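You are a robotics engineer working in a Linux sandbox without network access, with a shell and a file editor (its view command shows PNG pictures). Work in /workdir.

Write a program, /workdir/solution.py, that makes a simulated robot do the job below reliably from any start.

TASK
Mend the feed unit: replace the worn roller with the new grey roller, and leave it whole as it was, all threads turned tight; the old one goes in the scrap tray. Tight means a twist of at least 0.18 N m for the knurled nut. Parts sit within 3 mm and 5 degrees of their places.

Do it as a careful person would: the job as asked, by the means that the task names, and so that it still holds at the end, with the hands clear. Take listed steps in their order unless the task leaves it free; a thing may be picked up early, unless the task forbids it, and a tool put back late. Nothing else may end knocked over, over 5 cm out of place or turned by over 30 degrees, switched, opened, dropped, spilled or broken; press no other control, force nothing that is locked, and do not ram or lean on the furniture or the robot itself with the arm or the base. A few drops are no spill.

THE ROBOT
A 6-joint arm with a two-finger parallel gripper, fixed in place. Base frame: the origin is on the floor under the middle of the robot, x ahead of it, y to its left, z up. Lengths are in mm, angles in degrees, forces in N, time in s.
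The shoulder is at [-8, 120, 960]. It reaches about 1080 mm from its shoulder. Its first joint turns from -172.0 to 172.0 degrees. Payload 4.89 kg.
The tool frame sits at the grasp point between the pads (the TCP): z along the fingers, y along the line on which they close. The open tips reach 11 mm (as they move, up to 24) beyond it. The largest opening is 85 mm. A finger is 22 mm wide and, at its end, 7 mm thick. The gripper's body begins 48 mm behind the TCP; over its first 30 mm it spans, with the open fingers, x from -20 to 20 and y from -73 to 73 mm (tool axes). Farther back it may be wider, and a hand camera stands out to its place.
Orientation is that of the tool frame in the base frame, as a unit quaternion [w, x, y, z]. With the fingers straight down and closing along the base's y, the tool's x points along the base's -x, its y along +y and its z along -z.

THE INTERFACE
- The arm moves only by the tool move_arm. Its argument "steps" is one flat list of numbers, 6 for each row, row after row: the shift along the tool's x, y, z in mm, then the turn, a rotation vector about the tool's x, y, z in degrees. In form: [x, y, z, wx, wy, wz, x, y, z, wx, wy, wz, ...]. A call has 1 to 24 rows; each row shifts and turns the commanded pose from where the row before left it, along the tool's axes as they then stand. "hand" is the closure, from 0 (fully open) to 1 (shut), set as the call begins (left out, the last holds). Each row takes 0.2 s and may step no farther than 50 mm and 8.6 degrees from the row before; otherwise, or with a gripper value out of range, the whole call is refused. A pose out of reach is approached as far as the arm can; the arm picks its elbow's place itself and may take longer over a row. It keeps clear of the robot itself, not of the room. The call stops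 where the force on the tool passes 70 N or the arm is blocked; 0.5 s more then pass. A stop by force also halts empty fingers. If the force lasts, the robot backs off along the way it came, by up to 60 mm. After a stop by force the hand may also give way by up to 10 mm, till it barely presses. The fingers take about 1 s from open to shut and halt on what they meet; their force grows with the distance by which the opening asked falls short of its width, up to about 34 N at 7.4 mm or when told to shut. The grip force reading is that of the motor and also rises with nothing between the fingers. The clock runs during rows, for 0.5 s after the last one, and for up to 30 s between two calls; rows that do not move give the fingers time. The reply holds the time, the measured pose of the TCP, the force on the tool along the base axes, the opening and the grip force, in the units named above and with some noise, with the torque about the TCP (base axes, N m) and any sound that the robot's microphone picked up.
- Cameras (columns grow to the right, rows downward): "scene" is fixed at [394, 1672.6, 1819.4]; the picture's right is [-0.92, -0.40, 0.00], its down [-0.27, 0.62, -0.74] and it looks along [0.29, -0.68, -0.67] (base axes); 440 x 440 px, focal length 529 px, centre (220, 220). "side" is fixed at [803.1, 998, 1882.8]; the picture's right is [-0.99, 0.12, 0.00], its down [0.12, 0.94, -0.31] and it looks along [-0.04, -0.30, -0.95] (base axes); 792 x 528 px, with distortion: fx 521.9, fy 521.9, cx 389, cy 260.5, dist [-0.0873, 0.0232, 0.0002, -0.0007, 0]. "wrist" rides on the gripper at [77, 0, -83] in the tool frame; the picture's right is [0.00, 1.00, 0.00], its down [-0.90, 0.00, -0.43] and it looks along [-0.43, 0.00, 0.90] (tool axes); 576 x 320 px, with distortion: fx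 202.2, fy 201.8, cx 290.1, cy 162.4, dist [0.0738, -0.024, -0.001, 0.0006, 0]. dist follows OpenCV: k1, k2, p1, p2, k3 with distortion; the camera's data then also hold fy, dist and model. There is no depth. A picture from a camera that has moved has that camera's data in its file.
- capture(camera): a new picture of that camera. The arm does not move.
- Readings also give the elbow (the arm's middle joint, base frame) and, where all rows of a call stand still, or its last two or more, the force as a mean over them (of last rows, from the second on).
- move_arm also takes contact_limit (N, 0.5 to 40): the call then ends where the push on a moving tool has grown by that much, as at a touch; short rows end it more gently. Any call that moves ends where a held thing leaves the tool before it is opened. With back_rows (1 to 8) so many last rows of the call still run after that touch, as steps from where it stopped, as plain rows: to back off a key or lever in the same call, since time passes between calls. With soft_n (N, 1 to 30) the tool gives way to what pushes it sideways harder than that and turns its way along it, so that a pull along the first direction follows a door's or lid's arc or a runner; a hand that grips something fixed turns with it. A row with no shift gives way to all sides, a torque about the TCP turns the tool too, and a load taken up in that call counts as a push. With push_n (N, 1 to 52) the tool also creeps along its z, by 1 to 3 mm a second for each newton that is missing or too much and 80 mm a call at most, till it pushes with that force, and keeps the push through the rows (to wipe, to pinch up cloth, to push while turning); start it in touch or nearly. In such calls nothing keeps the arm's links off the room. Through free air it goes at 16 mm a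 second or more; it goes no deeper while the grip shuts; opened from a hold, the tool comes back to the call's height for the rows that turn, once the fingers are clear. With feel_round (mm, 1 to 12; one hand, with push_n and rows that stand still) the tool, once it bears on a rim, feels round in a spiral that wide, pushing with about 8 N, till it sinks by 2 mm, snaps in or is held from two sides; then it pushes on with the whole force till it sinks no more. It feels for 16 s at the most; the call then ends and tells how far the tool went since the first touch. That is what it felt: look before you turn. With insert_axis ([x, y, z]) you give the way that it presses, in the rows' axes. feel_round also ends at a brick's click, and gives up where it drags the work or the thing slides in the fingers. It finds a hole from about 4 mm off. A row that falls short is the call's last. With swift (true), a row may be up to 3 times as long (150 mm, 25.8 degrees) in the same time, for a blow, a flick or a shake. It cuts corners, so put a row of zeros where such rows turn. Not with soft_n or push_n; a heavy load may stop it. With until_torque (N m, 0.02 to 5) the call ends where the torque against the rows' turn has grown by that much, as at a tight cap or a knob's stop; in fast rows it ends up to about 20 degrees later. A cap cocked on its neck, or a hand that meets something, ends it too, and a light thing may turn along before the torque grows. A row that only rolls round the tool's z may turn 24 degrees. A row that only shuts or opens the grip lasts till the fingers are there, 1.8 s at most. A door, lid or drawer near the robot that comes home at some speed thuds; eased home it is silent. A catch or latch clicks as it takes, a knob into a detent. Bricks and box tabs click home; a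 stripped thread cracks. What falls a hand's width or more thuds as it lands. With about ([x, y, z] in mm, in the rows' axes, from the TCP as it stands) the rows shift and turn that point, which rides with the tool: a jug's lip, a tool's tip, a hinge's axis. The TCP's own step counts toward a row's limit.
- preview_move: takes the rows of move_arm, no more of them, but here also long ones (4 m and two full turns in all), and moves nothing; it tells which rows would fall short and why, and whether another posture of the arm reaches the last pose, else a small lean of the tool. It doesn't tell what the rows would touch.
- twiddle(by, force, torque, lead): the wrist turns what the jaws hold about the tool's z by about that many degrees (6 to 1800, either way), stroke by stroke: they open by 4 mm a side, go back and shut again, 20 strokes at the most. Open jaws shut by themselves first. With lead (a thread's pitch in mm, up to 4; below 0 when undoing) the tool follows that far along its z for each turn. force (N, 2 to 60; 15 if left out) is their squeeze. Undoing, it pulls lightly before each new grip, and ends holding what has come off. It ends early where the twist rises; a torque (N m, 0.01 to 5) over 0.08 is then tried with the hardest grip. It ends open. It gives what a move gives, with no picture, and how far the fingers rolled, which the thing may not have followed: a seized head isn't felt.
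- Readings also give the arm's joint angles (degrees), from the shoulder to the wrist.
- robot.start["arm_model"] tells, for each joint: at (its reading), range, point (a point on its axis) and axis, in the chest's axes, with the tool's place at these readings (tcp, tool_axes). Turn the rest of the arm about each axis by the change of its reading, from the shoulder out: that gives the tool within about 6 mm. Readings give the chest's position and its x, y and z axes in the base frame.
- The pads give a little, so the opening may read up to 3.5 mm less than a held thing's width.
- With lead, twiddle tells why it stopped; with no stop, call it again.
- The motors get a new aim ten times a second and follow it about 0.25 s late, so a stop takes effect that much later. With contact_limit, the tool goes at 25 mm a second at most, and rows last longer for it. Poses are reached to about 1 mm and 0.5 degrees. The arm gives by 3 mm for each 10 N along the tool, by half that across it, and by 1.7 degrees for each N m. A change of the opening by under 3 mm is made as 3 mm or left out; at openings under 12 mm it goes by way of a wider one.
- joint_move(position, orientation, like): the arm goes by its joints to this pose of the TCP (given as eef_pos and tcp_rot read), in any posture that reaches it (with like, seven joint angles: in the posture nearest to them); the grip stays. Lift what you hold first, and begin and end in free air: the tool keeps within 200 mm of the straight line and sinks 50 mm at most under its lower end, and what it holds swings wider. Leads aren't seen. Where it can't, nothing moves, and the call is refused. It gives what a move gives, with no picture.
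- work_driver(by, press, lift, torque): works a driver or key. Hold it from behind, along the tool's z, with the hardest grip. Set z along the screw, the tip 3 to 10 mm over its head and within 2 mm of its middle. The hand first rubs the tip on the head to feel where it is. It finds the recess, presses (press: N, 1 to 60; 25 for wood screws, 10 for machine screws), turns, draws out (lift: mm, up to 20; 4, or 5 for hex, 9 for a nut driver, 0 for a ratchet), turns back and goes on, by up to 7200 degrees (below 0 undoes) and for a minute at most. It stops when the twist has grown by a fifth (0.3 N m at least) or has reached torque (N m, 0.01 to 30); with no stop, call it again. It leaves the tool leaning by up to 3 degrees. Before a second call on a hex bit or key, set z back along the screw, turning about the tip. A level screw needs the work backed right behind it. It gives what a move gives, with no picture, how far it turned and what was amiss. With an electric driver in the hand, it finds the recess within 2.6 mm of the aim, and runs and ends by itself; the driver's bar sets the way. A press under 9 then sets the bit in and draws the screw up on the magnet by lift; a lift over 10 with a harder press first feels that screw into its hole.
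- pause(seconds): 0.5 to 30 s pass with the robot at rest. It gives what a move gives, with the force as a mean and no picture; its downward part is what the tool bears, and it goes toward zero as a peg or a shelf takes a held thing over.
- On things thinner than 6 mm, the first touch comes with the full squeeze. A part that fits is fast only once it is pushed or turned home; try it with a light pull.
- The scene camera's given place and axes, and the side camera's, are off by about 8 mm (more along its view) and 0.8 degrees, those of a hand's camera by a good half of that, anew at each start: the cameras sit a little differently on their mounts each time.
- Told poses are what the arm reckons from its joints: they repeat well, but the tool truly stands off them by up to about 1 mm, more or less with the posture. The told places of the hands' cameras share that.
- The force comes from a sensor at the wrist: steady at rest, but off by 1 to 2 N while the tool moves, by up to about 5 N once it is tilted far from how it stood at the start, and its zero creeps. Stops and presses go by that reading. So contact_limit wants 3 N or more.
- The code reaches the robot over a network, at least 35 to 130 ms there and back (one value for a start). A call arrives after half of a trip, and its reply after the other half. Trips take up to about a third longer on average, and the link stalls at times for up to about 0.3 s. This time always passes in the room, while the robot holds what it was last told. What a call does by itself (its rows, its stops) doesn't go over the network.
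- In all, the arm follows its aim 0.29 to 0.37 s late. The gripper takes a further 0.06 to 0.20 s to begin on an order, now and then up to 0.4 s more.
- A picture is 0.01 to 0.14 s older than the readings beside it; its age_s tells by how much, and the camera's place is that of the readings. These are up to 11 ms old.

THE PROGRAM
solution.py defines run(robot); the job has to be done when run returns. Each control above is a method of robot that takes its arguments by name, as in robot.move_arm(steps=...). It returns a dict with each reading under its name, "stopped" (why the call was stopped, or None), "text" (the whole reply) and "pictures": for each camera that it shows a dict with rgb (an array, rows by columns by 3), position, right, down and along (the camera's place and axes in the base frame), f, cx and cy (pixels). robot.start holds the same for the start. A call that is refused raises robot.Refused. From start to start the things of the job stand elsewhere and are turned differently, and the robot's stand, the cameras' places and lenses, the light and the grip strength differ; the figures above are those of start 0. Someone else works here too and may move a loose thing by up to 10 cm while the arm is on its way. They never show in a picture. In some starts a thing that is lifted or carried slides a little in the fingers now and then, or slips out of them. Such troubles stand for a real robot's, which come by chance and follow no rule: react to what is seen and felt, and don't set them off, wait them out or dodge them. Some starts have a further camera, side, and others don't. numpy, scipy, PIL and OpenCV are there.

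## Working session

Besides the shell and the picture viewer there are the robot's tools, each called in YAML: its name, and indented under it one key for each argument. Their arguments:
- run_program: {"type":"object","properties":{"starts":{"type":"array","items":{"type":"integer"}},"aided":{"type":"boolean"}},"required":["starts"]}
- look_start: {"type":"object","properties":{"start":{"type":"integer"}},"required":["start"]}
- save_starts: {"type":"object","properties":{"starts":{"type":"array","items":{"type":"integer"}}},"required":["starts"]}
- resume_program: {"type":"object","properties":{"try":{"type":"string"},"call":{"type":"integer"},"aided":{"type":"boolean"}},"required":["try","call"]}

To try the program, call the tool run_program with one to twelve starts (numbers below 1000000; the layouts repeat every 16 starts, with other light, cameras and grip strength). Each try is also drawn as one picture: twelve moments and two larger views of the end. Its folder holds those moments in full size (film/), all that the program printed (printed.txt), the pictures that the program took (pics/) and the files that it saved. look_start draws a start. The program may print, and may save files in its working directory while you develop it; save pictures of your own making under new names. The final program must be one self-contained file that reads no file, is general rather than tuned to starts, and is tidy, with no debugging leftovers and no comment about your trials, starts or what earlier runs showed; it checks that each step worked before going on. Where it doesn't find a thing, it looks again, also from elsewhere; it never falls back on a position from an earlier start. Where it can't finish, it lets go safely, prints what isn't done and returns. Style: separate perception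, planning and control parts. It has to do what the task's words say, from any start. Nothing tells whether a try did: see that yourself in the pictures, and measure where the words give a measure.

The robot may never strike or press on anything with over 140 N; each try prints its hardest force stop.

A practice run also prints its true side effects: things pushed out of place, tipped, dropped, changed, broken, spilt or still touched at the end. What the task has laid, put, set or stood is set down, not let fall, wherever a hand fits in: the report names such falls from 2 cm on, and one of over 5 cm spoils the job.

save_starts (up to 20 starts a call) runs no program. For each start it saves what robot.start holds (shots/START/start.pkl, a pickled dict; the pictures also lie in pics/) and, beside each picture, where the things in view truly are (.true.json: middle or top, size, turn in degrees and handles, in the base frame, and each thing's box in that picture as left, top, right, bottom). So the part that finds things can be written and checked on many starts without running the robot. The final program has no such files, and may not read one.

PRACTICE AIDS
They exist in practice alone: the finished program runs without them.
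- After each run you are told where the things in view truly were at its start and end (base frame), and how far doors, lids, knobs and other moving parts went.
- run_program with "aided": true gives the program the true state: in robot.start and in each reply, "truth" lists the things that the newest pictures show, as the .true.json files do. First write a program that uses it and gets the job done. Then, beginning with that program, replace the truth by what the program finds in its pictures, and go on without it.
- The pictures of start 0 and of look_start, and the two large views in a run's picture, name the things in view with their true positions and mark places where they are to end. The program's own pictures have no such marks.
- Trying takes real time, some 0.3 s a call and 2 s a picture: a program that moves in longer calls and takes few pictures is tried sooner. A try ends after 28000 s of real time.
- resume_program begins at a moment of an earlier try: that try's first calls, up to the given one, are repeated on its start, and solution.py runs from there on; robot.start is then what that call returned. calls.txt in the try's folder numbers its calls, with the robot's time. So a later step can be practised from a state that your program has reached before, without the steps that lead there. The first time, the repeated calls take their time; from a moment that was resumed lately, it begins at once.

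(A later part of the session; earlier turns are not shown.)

```bash
cd /workdir; ls runs; for d in runs/009* runs/01*; do echo $d; grep -E "^wall|^real|^aim|  W|stop stopped in row [0-9]+: [^t]|Error|far" $d/printed.txt | sed -E "s/'//g; s/\.0([],])/\1/g" | cut -c1-200; done
```

```text
002_start0
003_start0
004_start0
005_start0
006_start0
007_start0
008_start0
009_start16
009_start17
009_start19
009_start20
009_start21
009_start22
runs/009_start16
wall 1798391299.8189206
aim [605.81463801 745.46036639 850.        ] 53.78898426494605 45.10976189544548
  W close [(feed u, [581, 523, 831], -49, 0), (grey r, [726, 470, 800], 150, 0), (scrap , [837, 369, 794], -60, 0)] [581.1, 523.1, 945]
  W hover [(feed u, [581, 523, 831], -49, 0), (grey r, [726, 470, 800], 150, 0), (scrap , [837, 369, 794], -60, 0)] [726.3, 469.9, 870.3]
  W lift [(feed u, [581, 523, 831], -49, 0), (grey r, [726, 470, 930], 150, 0), (scrap , [837, 369, 794], -60, 0)] [726.1, 469.9, 945.5]
  W carried [(feed u, [581, 523, 831], -49, 0), (grey r, [726, 470, 930], 150, 0), (scrap , [837, 369, 794], -60, 0)] [726.3, 470, 945.3]
go [726. 470. 810.] 135 t 40.2 pos [726.1, 470.3, 815] j7 -109.5 F [0.2, 0, 1.3] M [0.01, 0.02, 0.01] open 34.8 35.9 stop stopped in row 6: the force on the tool changed by as much as was asked; the c
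  W hover [(feed u, [581, 523, 831], -49, 0), (grey r, [726, 471, 800], 150, 0), (scrap , [837, 369, 794], -60, 0)] [726.4, 470.1, 870.1]
  W lift [(feed u, [581, 523, 831], -49, 0), (grey r, [726, 470, 930], 150, 0), (scrap , [837, 369, 794], -60, 0)] [726.2, 470.1, 944.5]
  W carried [(feed u, [581, 523, 831], -49, 0), (grey r, [726, 470, 930], 150, 0), (scrap , [837, 369, 794], -60, 0)] [726.3, 470.1, 945.1]
go [726. 470. 810.] 135 t 60.0 pos [726.1, 470.3, 814.9] j7 -109.5 F [-0.2, -0.1, 1] M [0, -0.02, 0.02] open 34.8 36.4 stop stopped in row 5: the force on the tool changed by as much as was asked; the
  W hover [(feed u, [581, 523, 831], -49, 0), (grey r, [726, 471, 800], 150, 0), (scrap , [837, 369, 794], -60, 0)] [726.2, 469.7, 870.3]
  W lift [(feed u, [581, 523, 831], -49, 0), (grey r, [726, 470, 930], 150, 0), (scrap , [837, 369, 794], -60, 0)] [726.1, 470.1, 944.4]
  W carried [(feed u, [581, 523, 831], -49, 0), (grey r, [695, 446, 798], 126, 90), (scrap , [837, 369, 794], -60, 0)] [726.2, 470.5, 945.2]
  W dropped [(feed u, [581, 523, 831], -49, 0), (grey r, [695, 446, 798], 126, 90), (scrap , [837, 369, 794], -60, 0)] [726.2, 470.4, 945.2]
  W dropped [(feed u, [581, 523, 831], -49, 0), (grey r, [695, 446, 798], 126, 90), (scrap , [837, 369, 794], -60, 0)] [726.2, 470.3, 999.6]
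real 94.63346886634827
runs/009_start17
wall 1798391305.0488138
aim [670.62758621 674.19064039 850.        ] 47.83225114304398 49.56900274506076
  W close [(feed u, [486, 500, 831], -12, 0), (grey r, [606, 444, 800], 124, 0), (scrap , [720, 290, 794], -35, 0)] [485.8, 500.2, 944.9]
  W hover [(feed u, [486, 500, 831], -12, 0), (grey r, [606, 444, 800], 124, 0), (scrap , [720, 290, 794], -35, 0)] [606.4, 443.9, 870.1]
  W lift [(feed u, [486, 500, 831], -12, 0), (grey r, [606, 444, 930], 124, 0), (scrap , [720, 290, 794], -35, 0)] [606, 444, 944.8]
  W carried [(feed u, [486, 500, 831], -12, 0), (grey r, [606, 444, 918], 125, 0), (scrap , [720, 290, 794], -35, 0)] [605.8, 443.8, 944.4]
go [606. 444. 810.] 140 t 40.9 pos [606, 444.2, 826.3] j7 -111.5 F [0.6, 0.1, 0.9] M [0.04, 0.05, 0.03] open 34.8 43.3 stop stopped in row 4: the force on the tool changed by as much as was asked; the
  W hover [(feed u, [486, 500, 831], -12, 0), (grey r, [606, 444, 800], 125, 0), (scrap , [720, 290, 794], -35, 0)] [605.6, 444.2, 870.1]
  W lift [(feed u, [486, 500, 831], -12, 0), (grey r, [606, 444, 930], 125, 0), (scrap , [720, 290, 794], -35, 0)] [606, 444.2, 945.1]
  W carried [(feed u, [486, 500, 831], -12, 0), (grey r, [602, 343, 798], 6, 90), (scrap , [721, 289, 794], -35, 0)] [705.6, 309.2, 945.3]
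  W dropped [(feed u, [486, 500, 831], -12, 0), (grey r, [416, 262, 25], -86, 68), (scrap , [721, 289, 794], -35, 0)] [705.6, 309.4, 945.4]
  W dropped [(feed u, [486, 500, 831], -12, 0), (grey r, [766, 17, 18], 70, 90), (scrap , [721, 289, 794], -35, 0)] [705.3, 309.4, 999.8]
real 72.69555234909058
runs/009_start19
wall 1798391304.3159485
aim [706.48283532 668.54813078 850.        ] 45.9612927060561 44.149976618908916
  W close [(feed u, [573, 498, 831], -77, 0), (grey r, [686, 390, 800], 124, 0)] [573.2, 498, 944.7]
  W hover [(feed u, [573, 498, 831], -77, 0), (grey r, [686, 390, 800], 124, 0), (scrap , [742, 254, 794], -81, 0)] [686.3, 390.1, 869.7]
  W lift [(feed u, [573, 498, 831], -77, 0), (grey r, [686, 390, 930], 124, 0), (scrap , [742, 254, 794], -81, 0)] [685.9, 389.9, 945.1]
  W carried [(feed u, [573, 498, 831], -77, 0), (grey r, [686, 389, 931], 124, 0), (scrap , [742, 254, 794], -81, 0)] [686.3, 388.8, 945.3]
go [686. 390. 810.] 134 t 46.9 pos [686.4, 388.9, 814.5] j7 -112.6 F [0, -0.1, -0.1] M [0, -0.01, 0] open 35.3 38.2 stop stopped in row 6: the force on the tool changed by as much as was asked; the co
  W hover [(feed u, [573, 498, 831], -77, 0), (grey r, [687, 389, 800], 123, 0), (scrap , [742, 254, 794], -81, 0)] [686.5, 389.2, 870.2]
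  W lift [(feed u, [573, 498, 831], -77, 0), (grey r, [686, 390, 929], 123, 0), (scrap , [742, 254, 794], -81, 0)] [685.4, 390.2, 944.7]
  W carried [(feed u, [573, 498, 831], -77, 0), (grey r, [687, 390, 930], 123, 0), (scrap , [742, 254, 794], -81, 0)] [686.9, 389.9, 945.1]
go [686. 390. 810.] 134 t 69.8 pos [685.9, 390.3, 815.1] j7 -112.5 F [-0.7, -0.6, 0.7] M [0.09, -0.05, 0] open 35.3 39.5 stop stopped in row 5: the force on the tool changed by as much as was asked; t
  W hover [(feed u, [573, 498, 831], -77, 0), (grey r, [686, 390, 800], 123, 0), (scrap , [742, 254, 794], -81, 0)] [686.4, 390.5, 870.4]
  W lift [(feed u, [573, 498, 831], -77, 0), (grey r, [686, 390, 930], 123, 0), (scrap , [742, 254, 794], -81, 0)] [686, 390.3, 944.7]
  W carried [(feed u, [573, 498, 831], -77, 0), (grey r, [687, 389, 930], 123, 0), (scrap , [742, 254, 794], -81, 0)] [686.8, 389.4, 945]
go [686. 390. 810.] 134 t 91.1 pos [685.9, 390.1, 815.2] j7 -112.5 F [0.4, -0.6, 0.6] M [0.08, 0.07, 0.01] open 35.3 40.0 stop stopped in row 6: the force on the tool changed by as much as was asked; 
real 108.2280604839325
runs/009_start20
wall 1798391353.2212698
aim [687.02065151 530.11413645 850.        ] 40.21282377811917 43.17026338563208
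  W close [(feed u, [593, 500, 831], -31, 0), (grey r, [656, 396, 800], 123, 0)] [592.8, 500.2, 945.5]
  W hover [(feed u, [593, 500, 831], -31, 0), (grey r, [656, 396, 800], 123, 0), (scrap , [775, 231, 794], -26, 0)] [656.3, 395.9, 870.3]
  W lift [(feed u, [593, 500, 831], -31, 0), (grey r, [656, 396, 930], 123, 0), (scrap , [775, 231, 794], -26, 0)] [656.4, 395.8, 944.8]
  W carried [(feed u, [593, 500, 831], -31, 0), (grey r, [656, 397, 930], 123, 0), (scrap , [775, 231, 794], -26, 0)] [656.3, 396.3, 945]
go [656. 396. 810.] 133 t 46.4 pos [655.8, 396, 814.8] j7 -110.2 F [-0.3, 0.3, 0.7] M [-0.04, -0.06, -0.01] open 35.1 35.4 stop stopped in row 6: the force on the tool changed by as much as was asked;
  W hover [(feed u, [593, 500, 831], -31, 0), (grey r, [656, 397, 800], 123, 0), (scrap , [775, 231, 794], -26, 0)] [656.1, 396.1, 870]
  W lift [(feed u, [593, 500, 831], -31, 0), (grey r, [656, 397, 930], 123, 0), (scrap , [775, 231, 794], -26, 0)] [656.1, 396.3, 944.8]
  W carried [(feed u, [593, 500, 831], -31, 0), (grey r, [656, 397, 930], 123, 0), (scrap , [775, 231, 794], -26, 0)] [656.3, 395.7, 945.4]
go [656. 396. 810.] 133 t 67.7 pos [656.1, 395.8, 814.6] j7 -110.2 F [0, -0.2, 1.2] M [0.04, 0.01, 0.01] open 35.1 35.7 stop stopped in row 6: the force on the tool changed by as much as was asked; th
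  W hover [(feed u, [593, 500, 831], -31, 0), (grey r, [656, 396, 800], 123, 0), (scrap , [775, 231, 794], -26, 0)] [656.5, 396.1, 870.4]
  W lift [(feed u, [593, 500, 831], -31, 0), (grey r, [656, 396, 930], 123, 0), (scrap , [775, 231, 794], -26, 0)] [656.1, 395.8, 945.3]
  W carried [(feed u, [593, 500, 831], -31, 0), (grey r, [656, 396, 930], 123, 0), (scrap , [775, 231, 794], -26, 0)] [656.1, 395.6, 945.7]
go [656. 396. 810.] 133 t 88.7 pos [656.3, 395.7, 815.1] j7 -110.2 F [-0.1, 0.3, 1.1] M [-0.04, -0.04, 0] open 35.1 36.0 stop stopped in row 5: the force on the tool changed by as much as was asked; t
real 91.37149786949158
runs/009_start21
wall 1798391346.0491302
aim [637.22396578 677.13554648 850.        ] 49.55407847788146 48.90681638410342
  W close [(feed u, [633, 657, 831], 20, 0), (grey r, [674, 548, 800], 126, 0)] [632.5, 657.2, 944.4]
  W hover [(feed u, [633, 657, 831], 20, 0), (grey r, [674, 548, 800], 126, 0), (scrap , [774, 342, 794], -54, 0)] [674.3, 547.7, 870]
  W lift [(feed u, [633, 657, 831], 20, 0), (grey r, [674, 548, 930], 126, 0), (scrap , [774, 342, 794], -54, 0)] [673.7, 547.8, 944.1]
  W carried [(feed u, [633, 657, 831], 20, 0), (grey r, [674, 548, 929], 126, 0), (scrap , [774, 342, 794], -54, 0)] [674.7, 547.5, 944.2]
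go [674. 548. 810.] 139 t 46.3 pos [674, 548.1, 815] j7 -106.7 F [-0.3, 0, 0.4] M [-0.03, -0.02, 0.01] open 34.8 42.6 stop stopped in row 6: the force on the tool changed by as much as was asked; the 
  W hover [(feed u, [633, 657, 831], 20, 0), (grey r, [674, 548, 800], 126, 0), (scrap , [774, 342, 794], -54, 0)] [674.2, 547.5, 869.6]
  W lift [(feed u, [633, 657, 831], 20, 0), (grey r, [673, 548, 930], 126, 0), (scrap , [774, 342, 794], -54, 0)] [673.7, 547.8, 945.4]
  W carried [(feed u, [633, 657, 831], 20, 0), (grey r, [673, 548, 930], 126, 0), (scrap , [774, 342, 794], -54, 0)] [673.7, 548.1, 945.5]
go [674. 548. 810.] 139 t 69.1 pos [674.2, 547.5, 815.2] j7 -106.8 F [0, -0.1, 0] M [-0.01, 0.01, 0.01] open 34.8 43.0 stop stopped in row 6: the force on the tool changed by as much as was asked; the
  W hover [(feed u, [633, 657, 831], 20, 0), (grey r, [674, 548, 800], 126, 0), (scrap , [774, 342, 794], -54, 0)] [674, 548, 870.3]
  W lift [(feed u, [633, 657, 831], 20, 0), (grey r, [674, 548, 930], 125, 0), (scrap , [774, 342, 794], -54, 0)] [673.9, 548.1, 944.3]
  W carried [(feed u, [633, 657, 831], 20, 0), (grey r, [674, 548, 930], 125, 0), (scrap , [774, 342, 794], -54, 0)] [674.6, 547.7, 944.4]
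go [674. 548. 810.] 139 t 93.0 pos [674.3, 547.4, 814.9] j7 -106.8 F [0.4, -0.6, 0.4] M [0.1, 0, 0.01] open 34.8 42.7 stop stopped in row 5: the force on the tool changed by as much as was asked; the 
real 103.94019436836243
runs/009_start22
wall 1798391304.9573824
aim [655.74533987 660.52226115 850.        ] 47.95172794011694 48.64830311008751
  W close [(feed u, [640, 659, 831], -61, 0), (grey r, [641, 479, 800], 127, 0)] [640.3, 659.5, 945.2]
  W hover [(feed u, [640, 659, 831], -61, 0), (grey r, [601, 502, 800], 123, 0), (scrap , [801, 312, 794], -57, 0)] [641.4, 479.4, 871.1]
  W hover [(feed u, [640, 659, 831], -61, 0), (grey r, [556, 528, 800], 121, 0), (scrap , [801, 312, 794], -57, 0)] [601.5, 501.8, 870.4]
  W hover [(feed u, [640, 659, 831], -61, 0), (grey r, [556, 528, 800], 121, 0)] [556.4, 527.9, 870.4]
  W lift [(feed u, [640, 659, 831], -61, 0), (grey r, [556, 528, 930], 122, 0)] [556.1, 528.3, 944.9]
  W carried [(feed u, [640, 659, 831], -61, 0), (grey r, [557, 528, 930], 122, 0)] [556.4, 528.2, 945]
go [556. 528. 810.] 139 t 53.2 pos [557, 528.7, 815.5] j7 -102.5 F [0.8, 0, 1] M [0.01, 0.09, 0.01] open 34.7 42.8 stop stopped in row 6: the force on the tool changed by as much as was asked; the com
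real 64.82363796234131
runs/01*grep: runs/01*/printed.txt: No such file or directory
```

```bash
cd /workdir; ls; ls dev runs; cat dev/base.py; cat dev/view.py; sed -n '/^def run/,$p' solution.py
```

```text
dev
pics
runs
shots
solution.py
start0
dev:
base.py
m_scene_0.png
m_side_0.png
m_side_12.png
m_side_4.png
m_side_8.png
m_wrist_0.png
m_wrist_9.png
mont.py
summ.py
v.png
v1.png
view.py

runs:
002_start0
003_start0
004_start0
005_start0
006_start0
007_start0
008_start0
009_start16
009_start17
009_start19
009_start20
009_start21
009_start22
import numpy as np, pickle, time
from scipy.spatial.transform import Rotation as Rot
def quatR(q): return Rot.from_quat([q[1],q[2],q[3],q[0]]).as_matrix()
def rot(v): return Rot.from_rotvec(v,degrees=True).as_matrix()
def axes(yaw,tilt=(0,0,0)): return rot(tilt)@rot([0,0,yaw])@np.diag([-1.,1,-1])
def H(w): return float(np.clip(1-w/85,0,1))
def Rmax(z): return np.hypot(np.sqrt(816.8**2-(z+242.1-960)**2)+100,134)
def az(p): return np.degrees(np.arctan2(p[1],p[0]-60))
def rad(p): return np.hypot(p[1],p[0]-60)
def polar(a,r,z): return np.array([60+r*np.cos(np.radians(a)),r*np.sin(np.radians(a)),z])
def clamp(p,m=12): return polar(az(p),min(rad(p),Rmax(p[2])-m),p[2])
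def short(r):
    return ' | '.join(l for l in r['text'].split('\n') if not l.startswith(('chest','elbow','tcp_rot','time','eef','force','moment','opening','grip')))
def T(r):
    t=r['truth']; return t['things'] if isinstance(t,dict) else t
def find(r,name):
    return [x for x in T(r) if x['name']==name]
class Arm:
    def __init__(s,robot):
        s.r=robot; s.last=robot.start; s.shots=[]; s.sync()
    def note(s,r,tag=''):
        s.last=r
        print(tag,'t',r['time'],'pos',r['eef_pos'],'j7',r['joint angles'][6],'F',r['force'],'M',r['moment'],'open',r['opening'],r['grip_force'],'stop',r['stopped'],r.get('sound',''))
        return r
    def sync(s):
        s.p=np.array(s.last['eef_pos']); s.R=quatR(s.last['tcp_rot']); j=s.last['joint angles']
        y=np.degrees(np.arctan2(-s.R[0,1],s.R[1,1])); s.yaw=y+360*np.round((j[0]-j[6]-y)/360)
        s.tilt=Rot.from_matrix(s.R@axes(s.yaw).T).as_rotvec(degrees=True)
    def go(s,p=None,yaw=None,tilt=(0,0,0),step=45,turn=8.2,wait=0,**kw):
        p=s.p.copy() if p is None else np.array(p,float); yaw=s.yaw if yaw is None else yaw; tilt=np.array(tilt,float)
        ang=abs(yaw-s.yaw)+np.linalg.norm(tilt-s.tilt)
        n=int(max(1,np.ceil(np.linalg.norm(p-s.p)/step),np.ceil(ang/turn)))
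        rows=[[0.]*6]*wait; pc,Rc=s.p.copy(),s.R.copy(); p0=s.p.copy()
        for k in np.arange(1,n+1)/n:
            d=np.round(Rc.T@(s.p+k*(p-s.p)-pc),1); w=np.round(Rot.from_matrix(Rc.T@axes(s.yaw+k*(yaw-s.yaw),s.tilt+k*(tilt-s.tilt))).as_rotvec(degrees=True),1)
            rows.append(list(d)+list(w)); pc=pc+Rc@d; Rc=Rc@rot(w)
        for i in range(0,len(rows),24):
            r=s.r.move_arm(steps=[float(v) for row in rows[i:i+24] for v in row],**kw)
            s.note(r,'go %s %.0f'%(np.round(p,1),yaw))
            if r['stopped']:
                if "row's line" in r['stopped']:
                    d=(p-p0)/np.linalg.norm(p-p0); s.p=p0+d*((np.array(r['eef_pos'])-p0)@d)
                else: s.sync()
                return r
        s.p,s.R,s.yaw,s.tilt=pc,Rc,yaw,tilt
        if np.linalg.norm(np.array(r['eef_pos'])-p)>4: raise RuntimeError('short')
        return r
    def hand(s,h,n=1):
        return s.note(s.r.move_arm(steps=[0.]*6*n,hand=h),'hand')
    def shot(s,tag='',cam='wrist'):
        r=s.r.capture(camera=cam)
        s.shots.append(dict(tag=tag,pic=r['pictures'][cam],reading={k:v for k,v in s.last.items() if k not in('pictures','truth')},truth=r.get('truth')))
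        pickle.dump(s.shots,open('shots.pkl','wb'))
        return r
import pickle,sys,numpy as np,cv2
from PIL import Image
def mont(ims,nc,scale,out):
    ims=[cv2.resize(i,None,fx=scale,fy=scale,interpolation=cv2.INTER_CUBIC) for i in ims]
    h=max(i.shape[0] for i in ims); w=max(i.shape[1] for i in ims); nr=(len(ims)+nc-1)//nc
    M=np.zeros((h*nr,w*nc,3),np.uint8)
    for k,i in enumerate(ims): M[(k//nc)*h:(k//nc)*h+i.shape[0],(k%nc)*w:(k%nc)*w+i.shape[1]]=i
    Image.fromarray(M).save(out)
if __name__=='__main__':
    S=pickle.load(open(sys.argv[1],'rb')); idx=eval(sys.argv[2]); nc=int(sys.argv[3]); sc=float(sys.argv[4])
    crop=eval(sys.argv[5]) if len(sys.argv)>5 else None
    ims=[]
    for i in idx:
        im=S[i]['pic']['rgb']
        if crop: im=im[crop[1]:crop[3],crop[0]:crop[2]]
        ims.append(np.ascontiguousarray(im))
    mont(ims,nc,sc,'dev/v.png')
def run(robot):
    a=Arm(robot); t0=time.time(); print('wall',t0)
    c=robot.start['pictures']['scene']; aim=c['position']+c['along']*(850-c['position'][2])/c['along'][2]
    U=find(robot.start,'feed unit')[0]; uy=U['yaw']; U=np.array(U['centre']); G=np.array(find(robot.start,'grey roller')[0]['centre']); S=np.array(find(robot.start,'scrap')[0]['top'])
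    print('aim',aim,az(aim),az(U))
    fast=dict(turn=20,swift=True,step=60)
    a.go([a.p[0],a.p[1],1180]); a.go(polar(az(aim),620,1180),az(aim),**fast); a.shot('high')
    A=az(U); r0=min(rad(U)-10,760); e=np.array([-np.sin(np.radians(A)),np.cos(np.radians(A)),0])
    for dr,de in ((0,0),(-70,0),(0,70),(50,0),(0,-70),(0,-200)):
        a.go(polar(A,r0+dr,1120)+e*de if dr>0 else clamp(polar(A,r0+dr,1120)+e*de),A,**fast); a.shot('stereo')
    for dy in (-90,70,140):
        a.go(clamp([U[0],U[1],1075]),A+dy,**fast); a.shot('cal')
    a.go(clamp([U[0],U[1],1075]),A+30,hand=H(40),**fast)
    for dy in (30,110):
        a.go(clamp([U[0],U[1],945]),A+dy,**fast); r=a.shot('close')
    def where(r,tag):
        g=find(r,'grey roller'); print('  W',tag,[(x['name'][:6],x['centre'],x['yaw'],x['tilt']) for x in T(r) if x['name'] in('grey roller','feed unit','scrap tray')],a.last['eef_pos'])
        return g[0] if g else None
    g=where(r,'close')
    if g: G=np.array(g['centre'])
    if rad(G)>890: print('far'); return
    for k in range(3):
        a.go(clamp([G[0],G[1],945]),A+90,hand=H(50),**fast); a.go([G[0],G[1],870]); g=where(a.shot('hover'),'hover')
        if not g or g['tilt']>10: return
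        if np.linalg.norm(np.array(g['centre'])-G)>3:
            G=np.array(g['centre']); a.go(clamp([a.p[0],a.p[1],945])); continue
        a.go([G[0],G[1],815]); a.hand(1.); 
        a.go([G[0],G[1],870]); a.go(clamp([G[0],G[1],945])); where(a.shot('lift'),'lift')
        Q=clamp([S[0],S[1],945])
        for q in (Q,clamp([G[0],G[1],945]),Q,clamp([G[0],G[1],945])):
            r=a.go(q)
            if r['stopped']: print(short(r)); break
        g=where(a.shot('carried'),'carried')
        if a.last['opening']<20:
            a.note(robot.pause(seconds=2)); where(a.shot('dropped','side'),'dropped'); a.go(clamp([a.p[0],a.p[1],1000]),hand=0.);  where(a.shot('dropped'),'dropped'); break
        a.go([G[0],G[1],835]); a.go([G[0],G[1],810],step=5,contact_limit=4); a.hand(H(50)); a.go([G[0],G[1],870])
    print('real',time.time()-t0)
```

```bash
cd /workdir; cat dev/summ.py; python3 dev/summ.py | head -120
```

```text
import pickle, json, glob, numpy as np
for s in range(16):
    d=pickle.load(open(f'shots/{s}/start.pkl','rb'))
    th={}
    for f in glob.glob(f'shots/{s}/pics/*.true.json'):
        for t in json.load(open(f))['things']:
            key=(t['name'],tuple(t.get('centre',t.get('top'))))
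            th[key]=t
    print('==',s,d['eef_pos'],d['tcp_rot'],d['joint angles'],d['chest position'],list(d['pictures']))
    for k in sorted(th):
        t=th[k]; print('   ',k,t['size'],t['yaw'],t.get('tilt'),t.get('foot_top_z'))
== 0 [484.4, 393.5, 1061.3] [0.0, 0.0, 1.0, 0.0] [29.5, 10.6, 0.0, 90.4, 101.0, 90.0, 29.4] [-0.2, 0.0, 960.0] ['scene', 'wrist', 'side']
    ('brass bush', (581.0, 523.0, 858.0)) [22.0, 22.0, 12.0] -49.0 0 [852.0, 864.0]
    ('bridge plate', (581.0, 523.0, 869.0)) [130.0, 24.0, 9.0] -49.0 0 [865.0, 874.0]
    ('drive gear', (581.0, 523.0, 807.0)) [45.0, 45.0, 10.0] -49.0 0 [802.0, 812.0]
    ('feed unit', (581.0, 523.0, 831.0)) [144.0, 84.0, 102.0] -49.0 0 [780.0, 882.0]
    ('feed unit leaflet', (359.0, 768.0, 913.0)) [420.0, 193.0, 265.0] -47.0 0 [780.0, 1045.0]
    ('grey roller', (726.0, 470.0, 800.0)) [36.0, 36.0, 40.0] 150.0 0 [780.0, 820.0]
    ('knurled nut', (547.0, 563.0, 881.0)) [26.0, 26.0, 14.0] -49.0 0 [874.0, 888.0]
    ('knurled nut', (615.0, 484.0, 881.0)) [26.0, 26.0, 14.0] -49.0 0 [874.0, 888.0]
    ('scrap', (837.0, 369.0, 784.0)) [124.0, 94.0] -60.0 None None
    ('scrap tray', (837.0, 369.0, 794.0)) [130.0, 100.0, 28.0] -60.0 0 [780.0, 808.0]
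    ('worn roller', (581.0, 523.0, 832.0)) [36.0, 36.0, 40.0] -49.0 0 [812.0, 852.0]
== 1 [323.6, 412.3, 1079.2] [0.0, 0.0, 1.0, 0.0] [41.5, -2.2, 0.0, 101.5, 99.4, 90.0, 41.5] [-0.0, 0.2, 959.8] ['scene', 'wrist', 'side']
    ('bridge plate', (486.0, 500.0, 869.0)) [130.0, 24.0, 9.0] -12.0 0 [865.0, 874.0]
    ('drive gear', (486.0, 500.0, 807.0)) [45.0, 45.0, 10.0] -12.0 0 [802.0, 812.0]
    ('feed unit', (486.0, 500.0, 831.0)) [144.0, 84.0, 102.0] -12.0 0 [780.0, 882.0]
    ('grey roller', (606.0, 444.0, 800.0)) [36.0, 36.0, 40.0] 124.0 0 [780.0, 820.0]
    ('knurled nut', (435.0, 511.0, 881.0)) [26.0, 26.0, 14.0] -12.0 0 [874.0, 888.0]
    ('knurled nut', (537.0, 489.0, 881.0)) [26.0, 26.0, 14.0] -12.0 0 [874.0, 888.0]
    ('scrap', (720.0, 290.0, 784.0)) [124.0, 94.0] -35.0 None None
    ('worn roller', (486.0, 500.0, 832.0)) [36.0, 36.0, 40.0] -12.0 0 [812.0, 852.0]
== 2 [552.0, 10.5, 1070.3] [0.0, 0.0, 1.0, 0.0] [-14.6, -1.6, 0.0, 102.2, 100.7, 90.0, -14.6] [-0.2, -0.1, 960.0] ['scene', 'wrist', 'side']
    ('brass bush', (606.0, 581.0, 858.0)) [22.0, 22.0, 12.0] -48.0 0 [852.0, 864.0]
    ('bridge plate', (606.0, 581.0, 869.0)) [130.0, 24.0, 9.0] -48.0 0 [865.0, 874.0]
    ('drive gear', (606.0, 581.0, 807.0)) [45.0, 45.0, 10.0] -48.0 0 [802.0, 812.0]
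    ('feed unit', (606.0, 581.0, 831.0)) [144.0, 84.0, 102.0] -48.0 0 [780.0, 882.0]
    ('grey roller', (727.0, 600.0, 800.0)) [36.0, 36.0, 40.0] 108.0 0 [780.0, 820.0]
    ('knurled nut', (571.0, 619.0, 881.0)) [26.0, 26.0, 14.0] -48.0 0 [874.0, 888.0]
    ('knurled nut', (641.0, 542.0, 881.0)) [26.0, 26.0, 14.0] -48.0 0 [874.0, 888.0]
    ('scrap', (833.0, 364.0, 784.0)) [124.0, 94.0] -15.0 None None
    ('worn roller', (606.0, 581.0, 832.0)) [36.0, 36.0, 40.0] -48.0 0 [812.0, 852.0]
== 3 [391.4, 376.0, 1075.3] [0.001, 0.0, 1.0, 0.0] [33.1, -0.5, 0.0, 100.4, 100.0, 90.0, 33.1] [0.1, -0.1, 960.1] ['scene', 'wrist', 'side']
    ('brass bush', (573.0, 498.0, 858.0)) [22.0, 22.0, 12.0] -77.0 0 [852.0, 864.0]
    ('bridge plate', (573.0, 498.0, 869.0)) [130.0, 24.0, 9.0] -77.0 0 [865.0, 874.0]
    ('drive gear', (573.0, 498.0, 807.0)) [45.0, 45.0, 10.0] -77.0 0 [802.0, 812.0]
    ('feed unit', (573.0, 498.0, 831.0)) [144.0, 84.0, 102.0] -77.0 0 [780.0, 882.0]
    ('feed unit leaflet', (256.0, 732.0, 913.0)) [420.0, 193.0, 265.0] -49.0 0 [780.0, 1045.0]
    ('grey roller', (686.0, 390.0, 800.0)) [36.0, 36.0, 40.0] 124.0 0 [780.0, 820.0]
    ('knurled nut', (562.0, 549.0, 881.0)) [26.0, 26.0, 14.0] -77.0 0 [874.0, 888.0]
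    ('knurled nut', (585.0, 448.0, 881.0)) [26.0, 26.0, 14.0] -77.0 0 [874.0, 888.0]
    ('scrap', (742.0, 254.0, 784.0)) [124.0, 94.0] -81.0 None None
    ('worn roller', (573.0, 498.0, 832.0)) [36.0, 36.0, 40.0] -77.0 0 [812.0, 852.0]
== 4 [139.5, 543.1, 1151.0] [0.0, 0.0, 1.0, 0.0] [67.6, 5.4, 0.0, 83.1, 88.6, 90.0, 67.6] [0.0, -0.1, 960.0] ['scene', 'wrist', 'side']
    ('bridge plate', (593.0, 500.0, 869.0)) [130.0, 24.0, 9.0] -31.0 0 [865.0, 874.0]
    ('drive gear', (593.0, 500.0, 807.0)) [45.0, 45.0, 10.0] -31.0 0 [802.0, 812.0]
    ('feed unit', (593.0, 500.0, 831.0)) [144.0, 84.0, 102.0] -31.0 0 [780.0, 882.0]
    ('feed unit leaflet', (339.0, 680.0, 913.0)) [420.0, 193.0, 265.0] -46.0 0 [780.0, 1045.0]
    ('grey roller', (656.0, 396.0, 800.0)) [36.0, 36.0, 40.0] 123.0 0 [780.0, 820.0]
    ('knurled nut', (548.0, 527.0, 881.0)) [26.0, 26.0, 14.0] -31.0 0 [874.0, 888.0]
    ('knurled nut', (637.0, 473.0, 881.0)) [26.0, 26.0, 14.0] -31.0 0 [874.0, 888.0]
    ('scrap', (775.0, 231.0, 784.0)) [124.0, 94.0] -26.0 None None
    ('worn roller', (593.0, 500.0, 832.0)) [36.0, 36.0, 40.0] -31.0 0 [812.0, 852.0]
== 5 [407.8, 387.9, 1120.3] [0.0, 0.0, 1.0, 0.0] [33.2, 1.7, 0.0, 91.6, 93.3, 90.0, 33.2] [0.1, -0.1, 960.0] ['scene', 'wrist', 'side']
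    ('bridge plate', (633.0, 657.0, 869.0)) [130.0, 24.0, 9.0] 20.0 0 [865.0, 874.0]
    ('drive gear', (633.0, 657.0, 807.0)) [45.0, 45.0, 10.0] 20.0 0 [802.0, 812.0]
    ('feed unit', (633.0, 657.0, 831.0)) [144.0, 84.0, 102.0] 20.0 0 [780.0, 882.0]
    ('grey roller', (674.0, 548.0, 800.0)) [36.0, 36.0, 40.0] 126.0 0 [780.0, 820.0]
    ('knurled nut', (584.0, 639.0, 881.0)) [26.0, 26.0, 14.0] 20.0 0 [874.0, 888.0]
    ('knurled nut', (681.0, 675.0, 881.0)) [26.0, 26.0, 14.0] 20.0 0 [874.0, 888.0]
    ('scrap', (774.0, 342.0, 784.0)) [124.0, 94.0] -54.0 None None
    ('worn roller', (633.0, 657.0, 832.0)) [36.0, 36.0, 40.0] 20.0 0 [812.0, 852.0]
== 6 [116.9, 481.7, 1104.1] [0.001, -0.001, 1.0, -0.002] [67.3, -3.1, 0.0, 98.7, 95.4, 90.1, 67.2] [-0.1, -0.2, 960.0] ['scene', 'wrist', 'side']
    ('brass bush', (640.0, 659.0, 858.0)) [22.0, 22.0, 12.0] -61.0 0 [852.0, 864.0]
    ('bridge plate', (640.0, 659.0, 869.0)) [130.0, 24.0, 9.0] -61.0 0 [865.0, 874.0]
    ('drive gear', (640.0, 659.0, 807.0)) [45.0, 45.0, 10.0] -61.0 0 [802.0, 812.0]
    ('feed unit', (640.0, 659.0, 831.0)) [144.0, 84.0, 102.0] -61.0 0 [780.0, 882.0]
    ('feed unit leaflet', (299.0, 766.0, 913.0)) [420.0, 193.0, 265.0] -51.0 0 [780.0, 1045.0]
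    ('grey roller', (641.0, 479.0, 800.0)) [36.0, 36.0, 40.0] 127.0 0 [780.0, 820.0]
    ('knurled nut', (615.0, 705.0, 881.0)) [26.0, 26.0, 14.0] -61.0 0 [874.0, 888.0]
    ('knurled nut', (665.0, 613.0, 881.0)) [26.0, 26.0, 14.0] -61.0 0 [874.0, 888.0]
    ('scrap', (801.0, 312.0, 784.0)) [124.0, 94.0] -57.0 None None
    ('worn roller', (640.0, 659.0, 832.0)) [36.0, 36.0, 40.0] -61.0 0 [812.0, 852.0]
== 7 [318.6, -363.8, 1044.3] [0.0, 0.0, 1.0, -0.001] [-72.1, -7.4, 0.0, 111.5, 104.1, 90.0, -72.0] [0.1, 0.1, 960.0] ['scene', 'wrist', 'side']
    ('bridge plate', (838.0, -195.0, 869.0)) [130.0, 24.0, 9.0] -54.0 0 [865.0, 874.0]
    ('drive gear', (838.0, -195.0, 807.0)) [45.0, 45.0, 10.0] -54.0 0 [802.0, 812.0]
    ('feed unit', (838.0, -195.0, 831.0)) [144.0, 84.0, 102.0] -54.0 0 [780.0, 882.0]
    ('grey roller', (698.0, -326.0, 800.0)) [36.0, 36.0, 40.0] 80.0 0 [780.0, 820.0]
    ('knurled nut', (807.0, -153.0, 881.0)) [26.0, 26.0, 14.0] -54.0 0 [874.0, 888.0]
    ('knurled nut', (868.0, -237.0, 881.0)) [26.0, 26.0, 14.0] -54.0 0 [874.0, 888.0]
    ('scrap', (668.0, -477.0, 784.0)) [124.0, 94.0] -72.0 None None
    ('scrap tray', (668.0, -477.0, 794.0)) [130.0, 100.0, 28.0] -72.0 0 [780.0, 808.0]
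    ('worn roller', (838.0, -195.0, 832.0)) [36.0, 36.0, 40.0] -54.0 0 [812.0, 852.0]
== 8 [396.5, 417.6, 1063.0] [0.0, 0.0, 1.0, 0.0] [36.7, 4.8, 0.0, 96.8, 101.6, 90.0, 36.7] [-0.1, -0.2, 960.0] ['scene', 'wrist', 'side']
    ('bridge plate', (675.0, 608.0, 869.0)) [130.0, 24.0, 9.0] 31.0 0 [865.0, 874.0]
    ('drive gear', (675.0, 608.0, 807.0)) [45.0, 45.0, 10.0] 31.0 0 [802.0, 812.0]
    ('feed unit', (675.0, 608.0, 831.0)) [144.0, 84.0, 102.0] 31.0 0 [780.0, 882.0]
    ('feed unit leaflet', (347.0, 723.0, 913.0)) [420.0, 193.0, 265.0] -47.0 0 [780.0, 1045.0]
    ('grey roller', (722.0, 508.0, 800.0)) [36.0, 36.0, 40.0] 136.0 0 [780.0, 820.0]
    ('knurled nut', (631.0, 581.0, 881.0)) [26.0, 26.0, 14.0] 31.0 0 [874.0, 888.0]
    ('knurled nut', (720.0, 635.0, 881.0)) [26.0, 26.0, 14.0] 31.0 0 [874.0, 888.0]
    ('scrap', (815.0, 303.0, 784.0)) [124.0, 94.0] -63.0 None None
    ('worn roller', (675.0, 608.0, 832.0)) [36.0, 36.0, 40.0] 31.0 0 [812.0, 852.0]
== 9 [532.2, 175.8, 1060.2] [0.0, 0.0, 1.0, 0.0] [5.0, 0.3, 0.0, 101.9, 102.2, 90.0, 5.0] [-0.1, 0.0, 959.9] ['scene', 'wrist', 'side']
    ('bridge plate', (702.0, 474.0, 869.0)) [130.0, 24.0, 9.0] -115.0 0 [865.0, 874.0]
    ('drive gear', (702.0, 474.0, 807.0)) [45.0, 45.0, 10.0] -115.0 0 [802.0, 812.0]
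    ('feed unit', (702.0, 474.0, 831.0)) [144.0, 84.0, 102.0] -115.0 0 [780.0, 882.0]
    ('grey roller', (753.0, 381.0, 800.0)) [36.0, 36.0, 40.0] 131.0 0 [780.0, 820.0]
    ('knurled nut', (680.0, 427.0, 881.0)) [26.0, 26.0, 14.0] -115.0 0 [874.0, 888.0]
    ('knurled nut', (724.0, 521.0, 881.0)) [26.0, 26.0, 14.0] -115.0 0 [874.0, 888.0]
    ('scrap', (822.0, 244.0, 784.0)) [124.0, 94.0] -71.0 None None
    ('scrap tray', (822.0, 244.0, 794.0)) [130.0, 100.0, 28.0] -71.0 0 [780.0, 808.0]
    ('worn roller', (702.0, 474.0, 832.0)) [36.0, 36.0, 40.0] -115.0 0 [812.0, 852.0]
== 10 [227.6, 457.0, 1076.5] [0.0, 0.0, 1.0, 0.001] [53.9, -2.5, 0.0, 102.2, 99.7, 89.9, 53.9] [-0.0, 0.0, 960.2] ['scene', 'wrist', 'side']
    ('brass bush', (635.0, 582.0, 858.0)) [22.0, 22.0, 12.0] -26.0 0 [852.0, 864.0]
    ('bridge plate', (635.0, 582.0, 869.0)) [130.0, 24.0, 9.0] -26.0 0 [865.0, 874.0]
    ('drive gear', (635.0, 582.0, 807.0)) [45.0, 45.0, 10.0] -26.0 0 [802.0, 812.0]
    ('feed unit', (635.0, 582.0, 831.0)) [144.0, 84.0, 102.0] -26.0 0 [780.0, 882.0]
    ('feed unit leaflet', (320.0, 793.0, 913.0)) [420.0, 193.0, 265.0] -44.0 0 [780.0, 1045.0]
    ('grey roller', (769.0, 475.0, 800.0)) [36.0, 36.0, 40.0] 119.0 0 [780.0, 820.0]
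    ('knurled nut', (589.0, 605.0, 881.0)) [26.0, 26.0, 14.0] -26.0 0 [874.0, 888.0]
    ('knurled nut', (682.0, 559.0, 881.0)) [26.0, 26.0, 14.0] -26.0 0 [874.0, 888.0]
    ('scrap', (803.0, 333.0, 784.0)) [124.0, 94.0] -55.0 None None
    ('worn roller', (635.0, 582.0, 832.0)) [36.0, 36.0, 40.0] -26.0 0 [812.0, 852.0]
== 11 [617.3, -15.0, 1101.9] [0.0, 0.0, 1.0, 0.0] [-15.4, 6.9, 0.0, 88.6, 95.5, 90.0, -15.4] [0.0, -0.2, 959.8] ['scene', 'wrist', 'side']
    ('bridge plate', (678.0, 588.0, 869.0)) [130.0, 24.0, 9.0] -85.0 0 [865.0, 874.0]
    ('drive gear', (678.0, 588.0, 807.0)) [45.0, 45.0, 10.0] -85.0 0 [802.0, 812.0]
    ('feed unit', (678.0, 588.0, 831.0)) [144.0, 84.0, 102.0] -85.0 0 [780.0, 882.0]
    ('grey roller', (835.0, 507.0, 800.0)) [36.0, 36.0, 40.0] 161.0 0 [780.0, 820.0]
    ('knurled nut', (674.0, 640.0, 881.0)) [26.0, 26.0, 14.0] -85.0 0 [874.0, 888.0]
    ('knurled nut', (682.0, 536.0, 881.0)) [26.0, 26.0, 14.0] -85.0 0 [874.0, 888.0]
```

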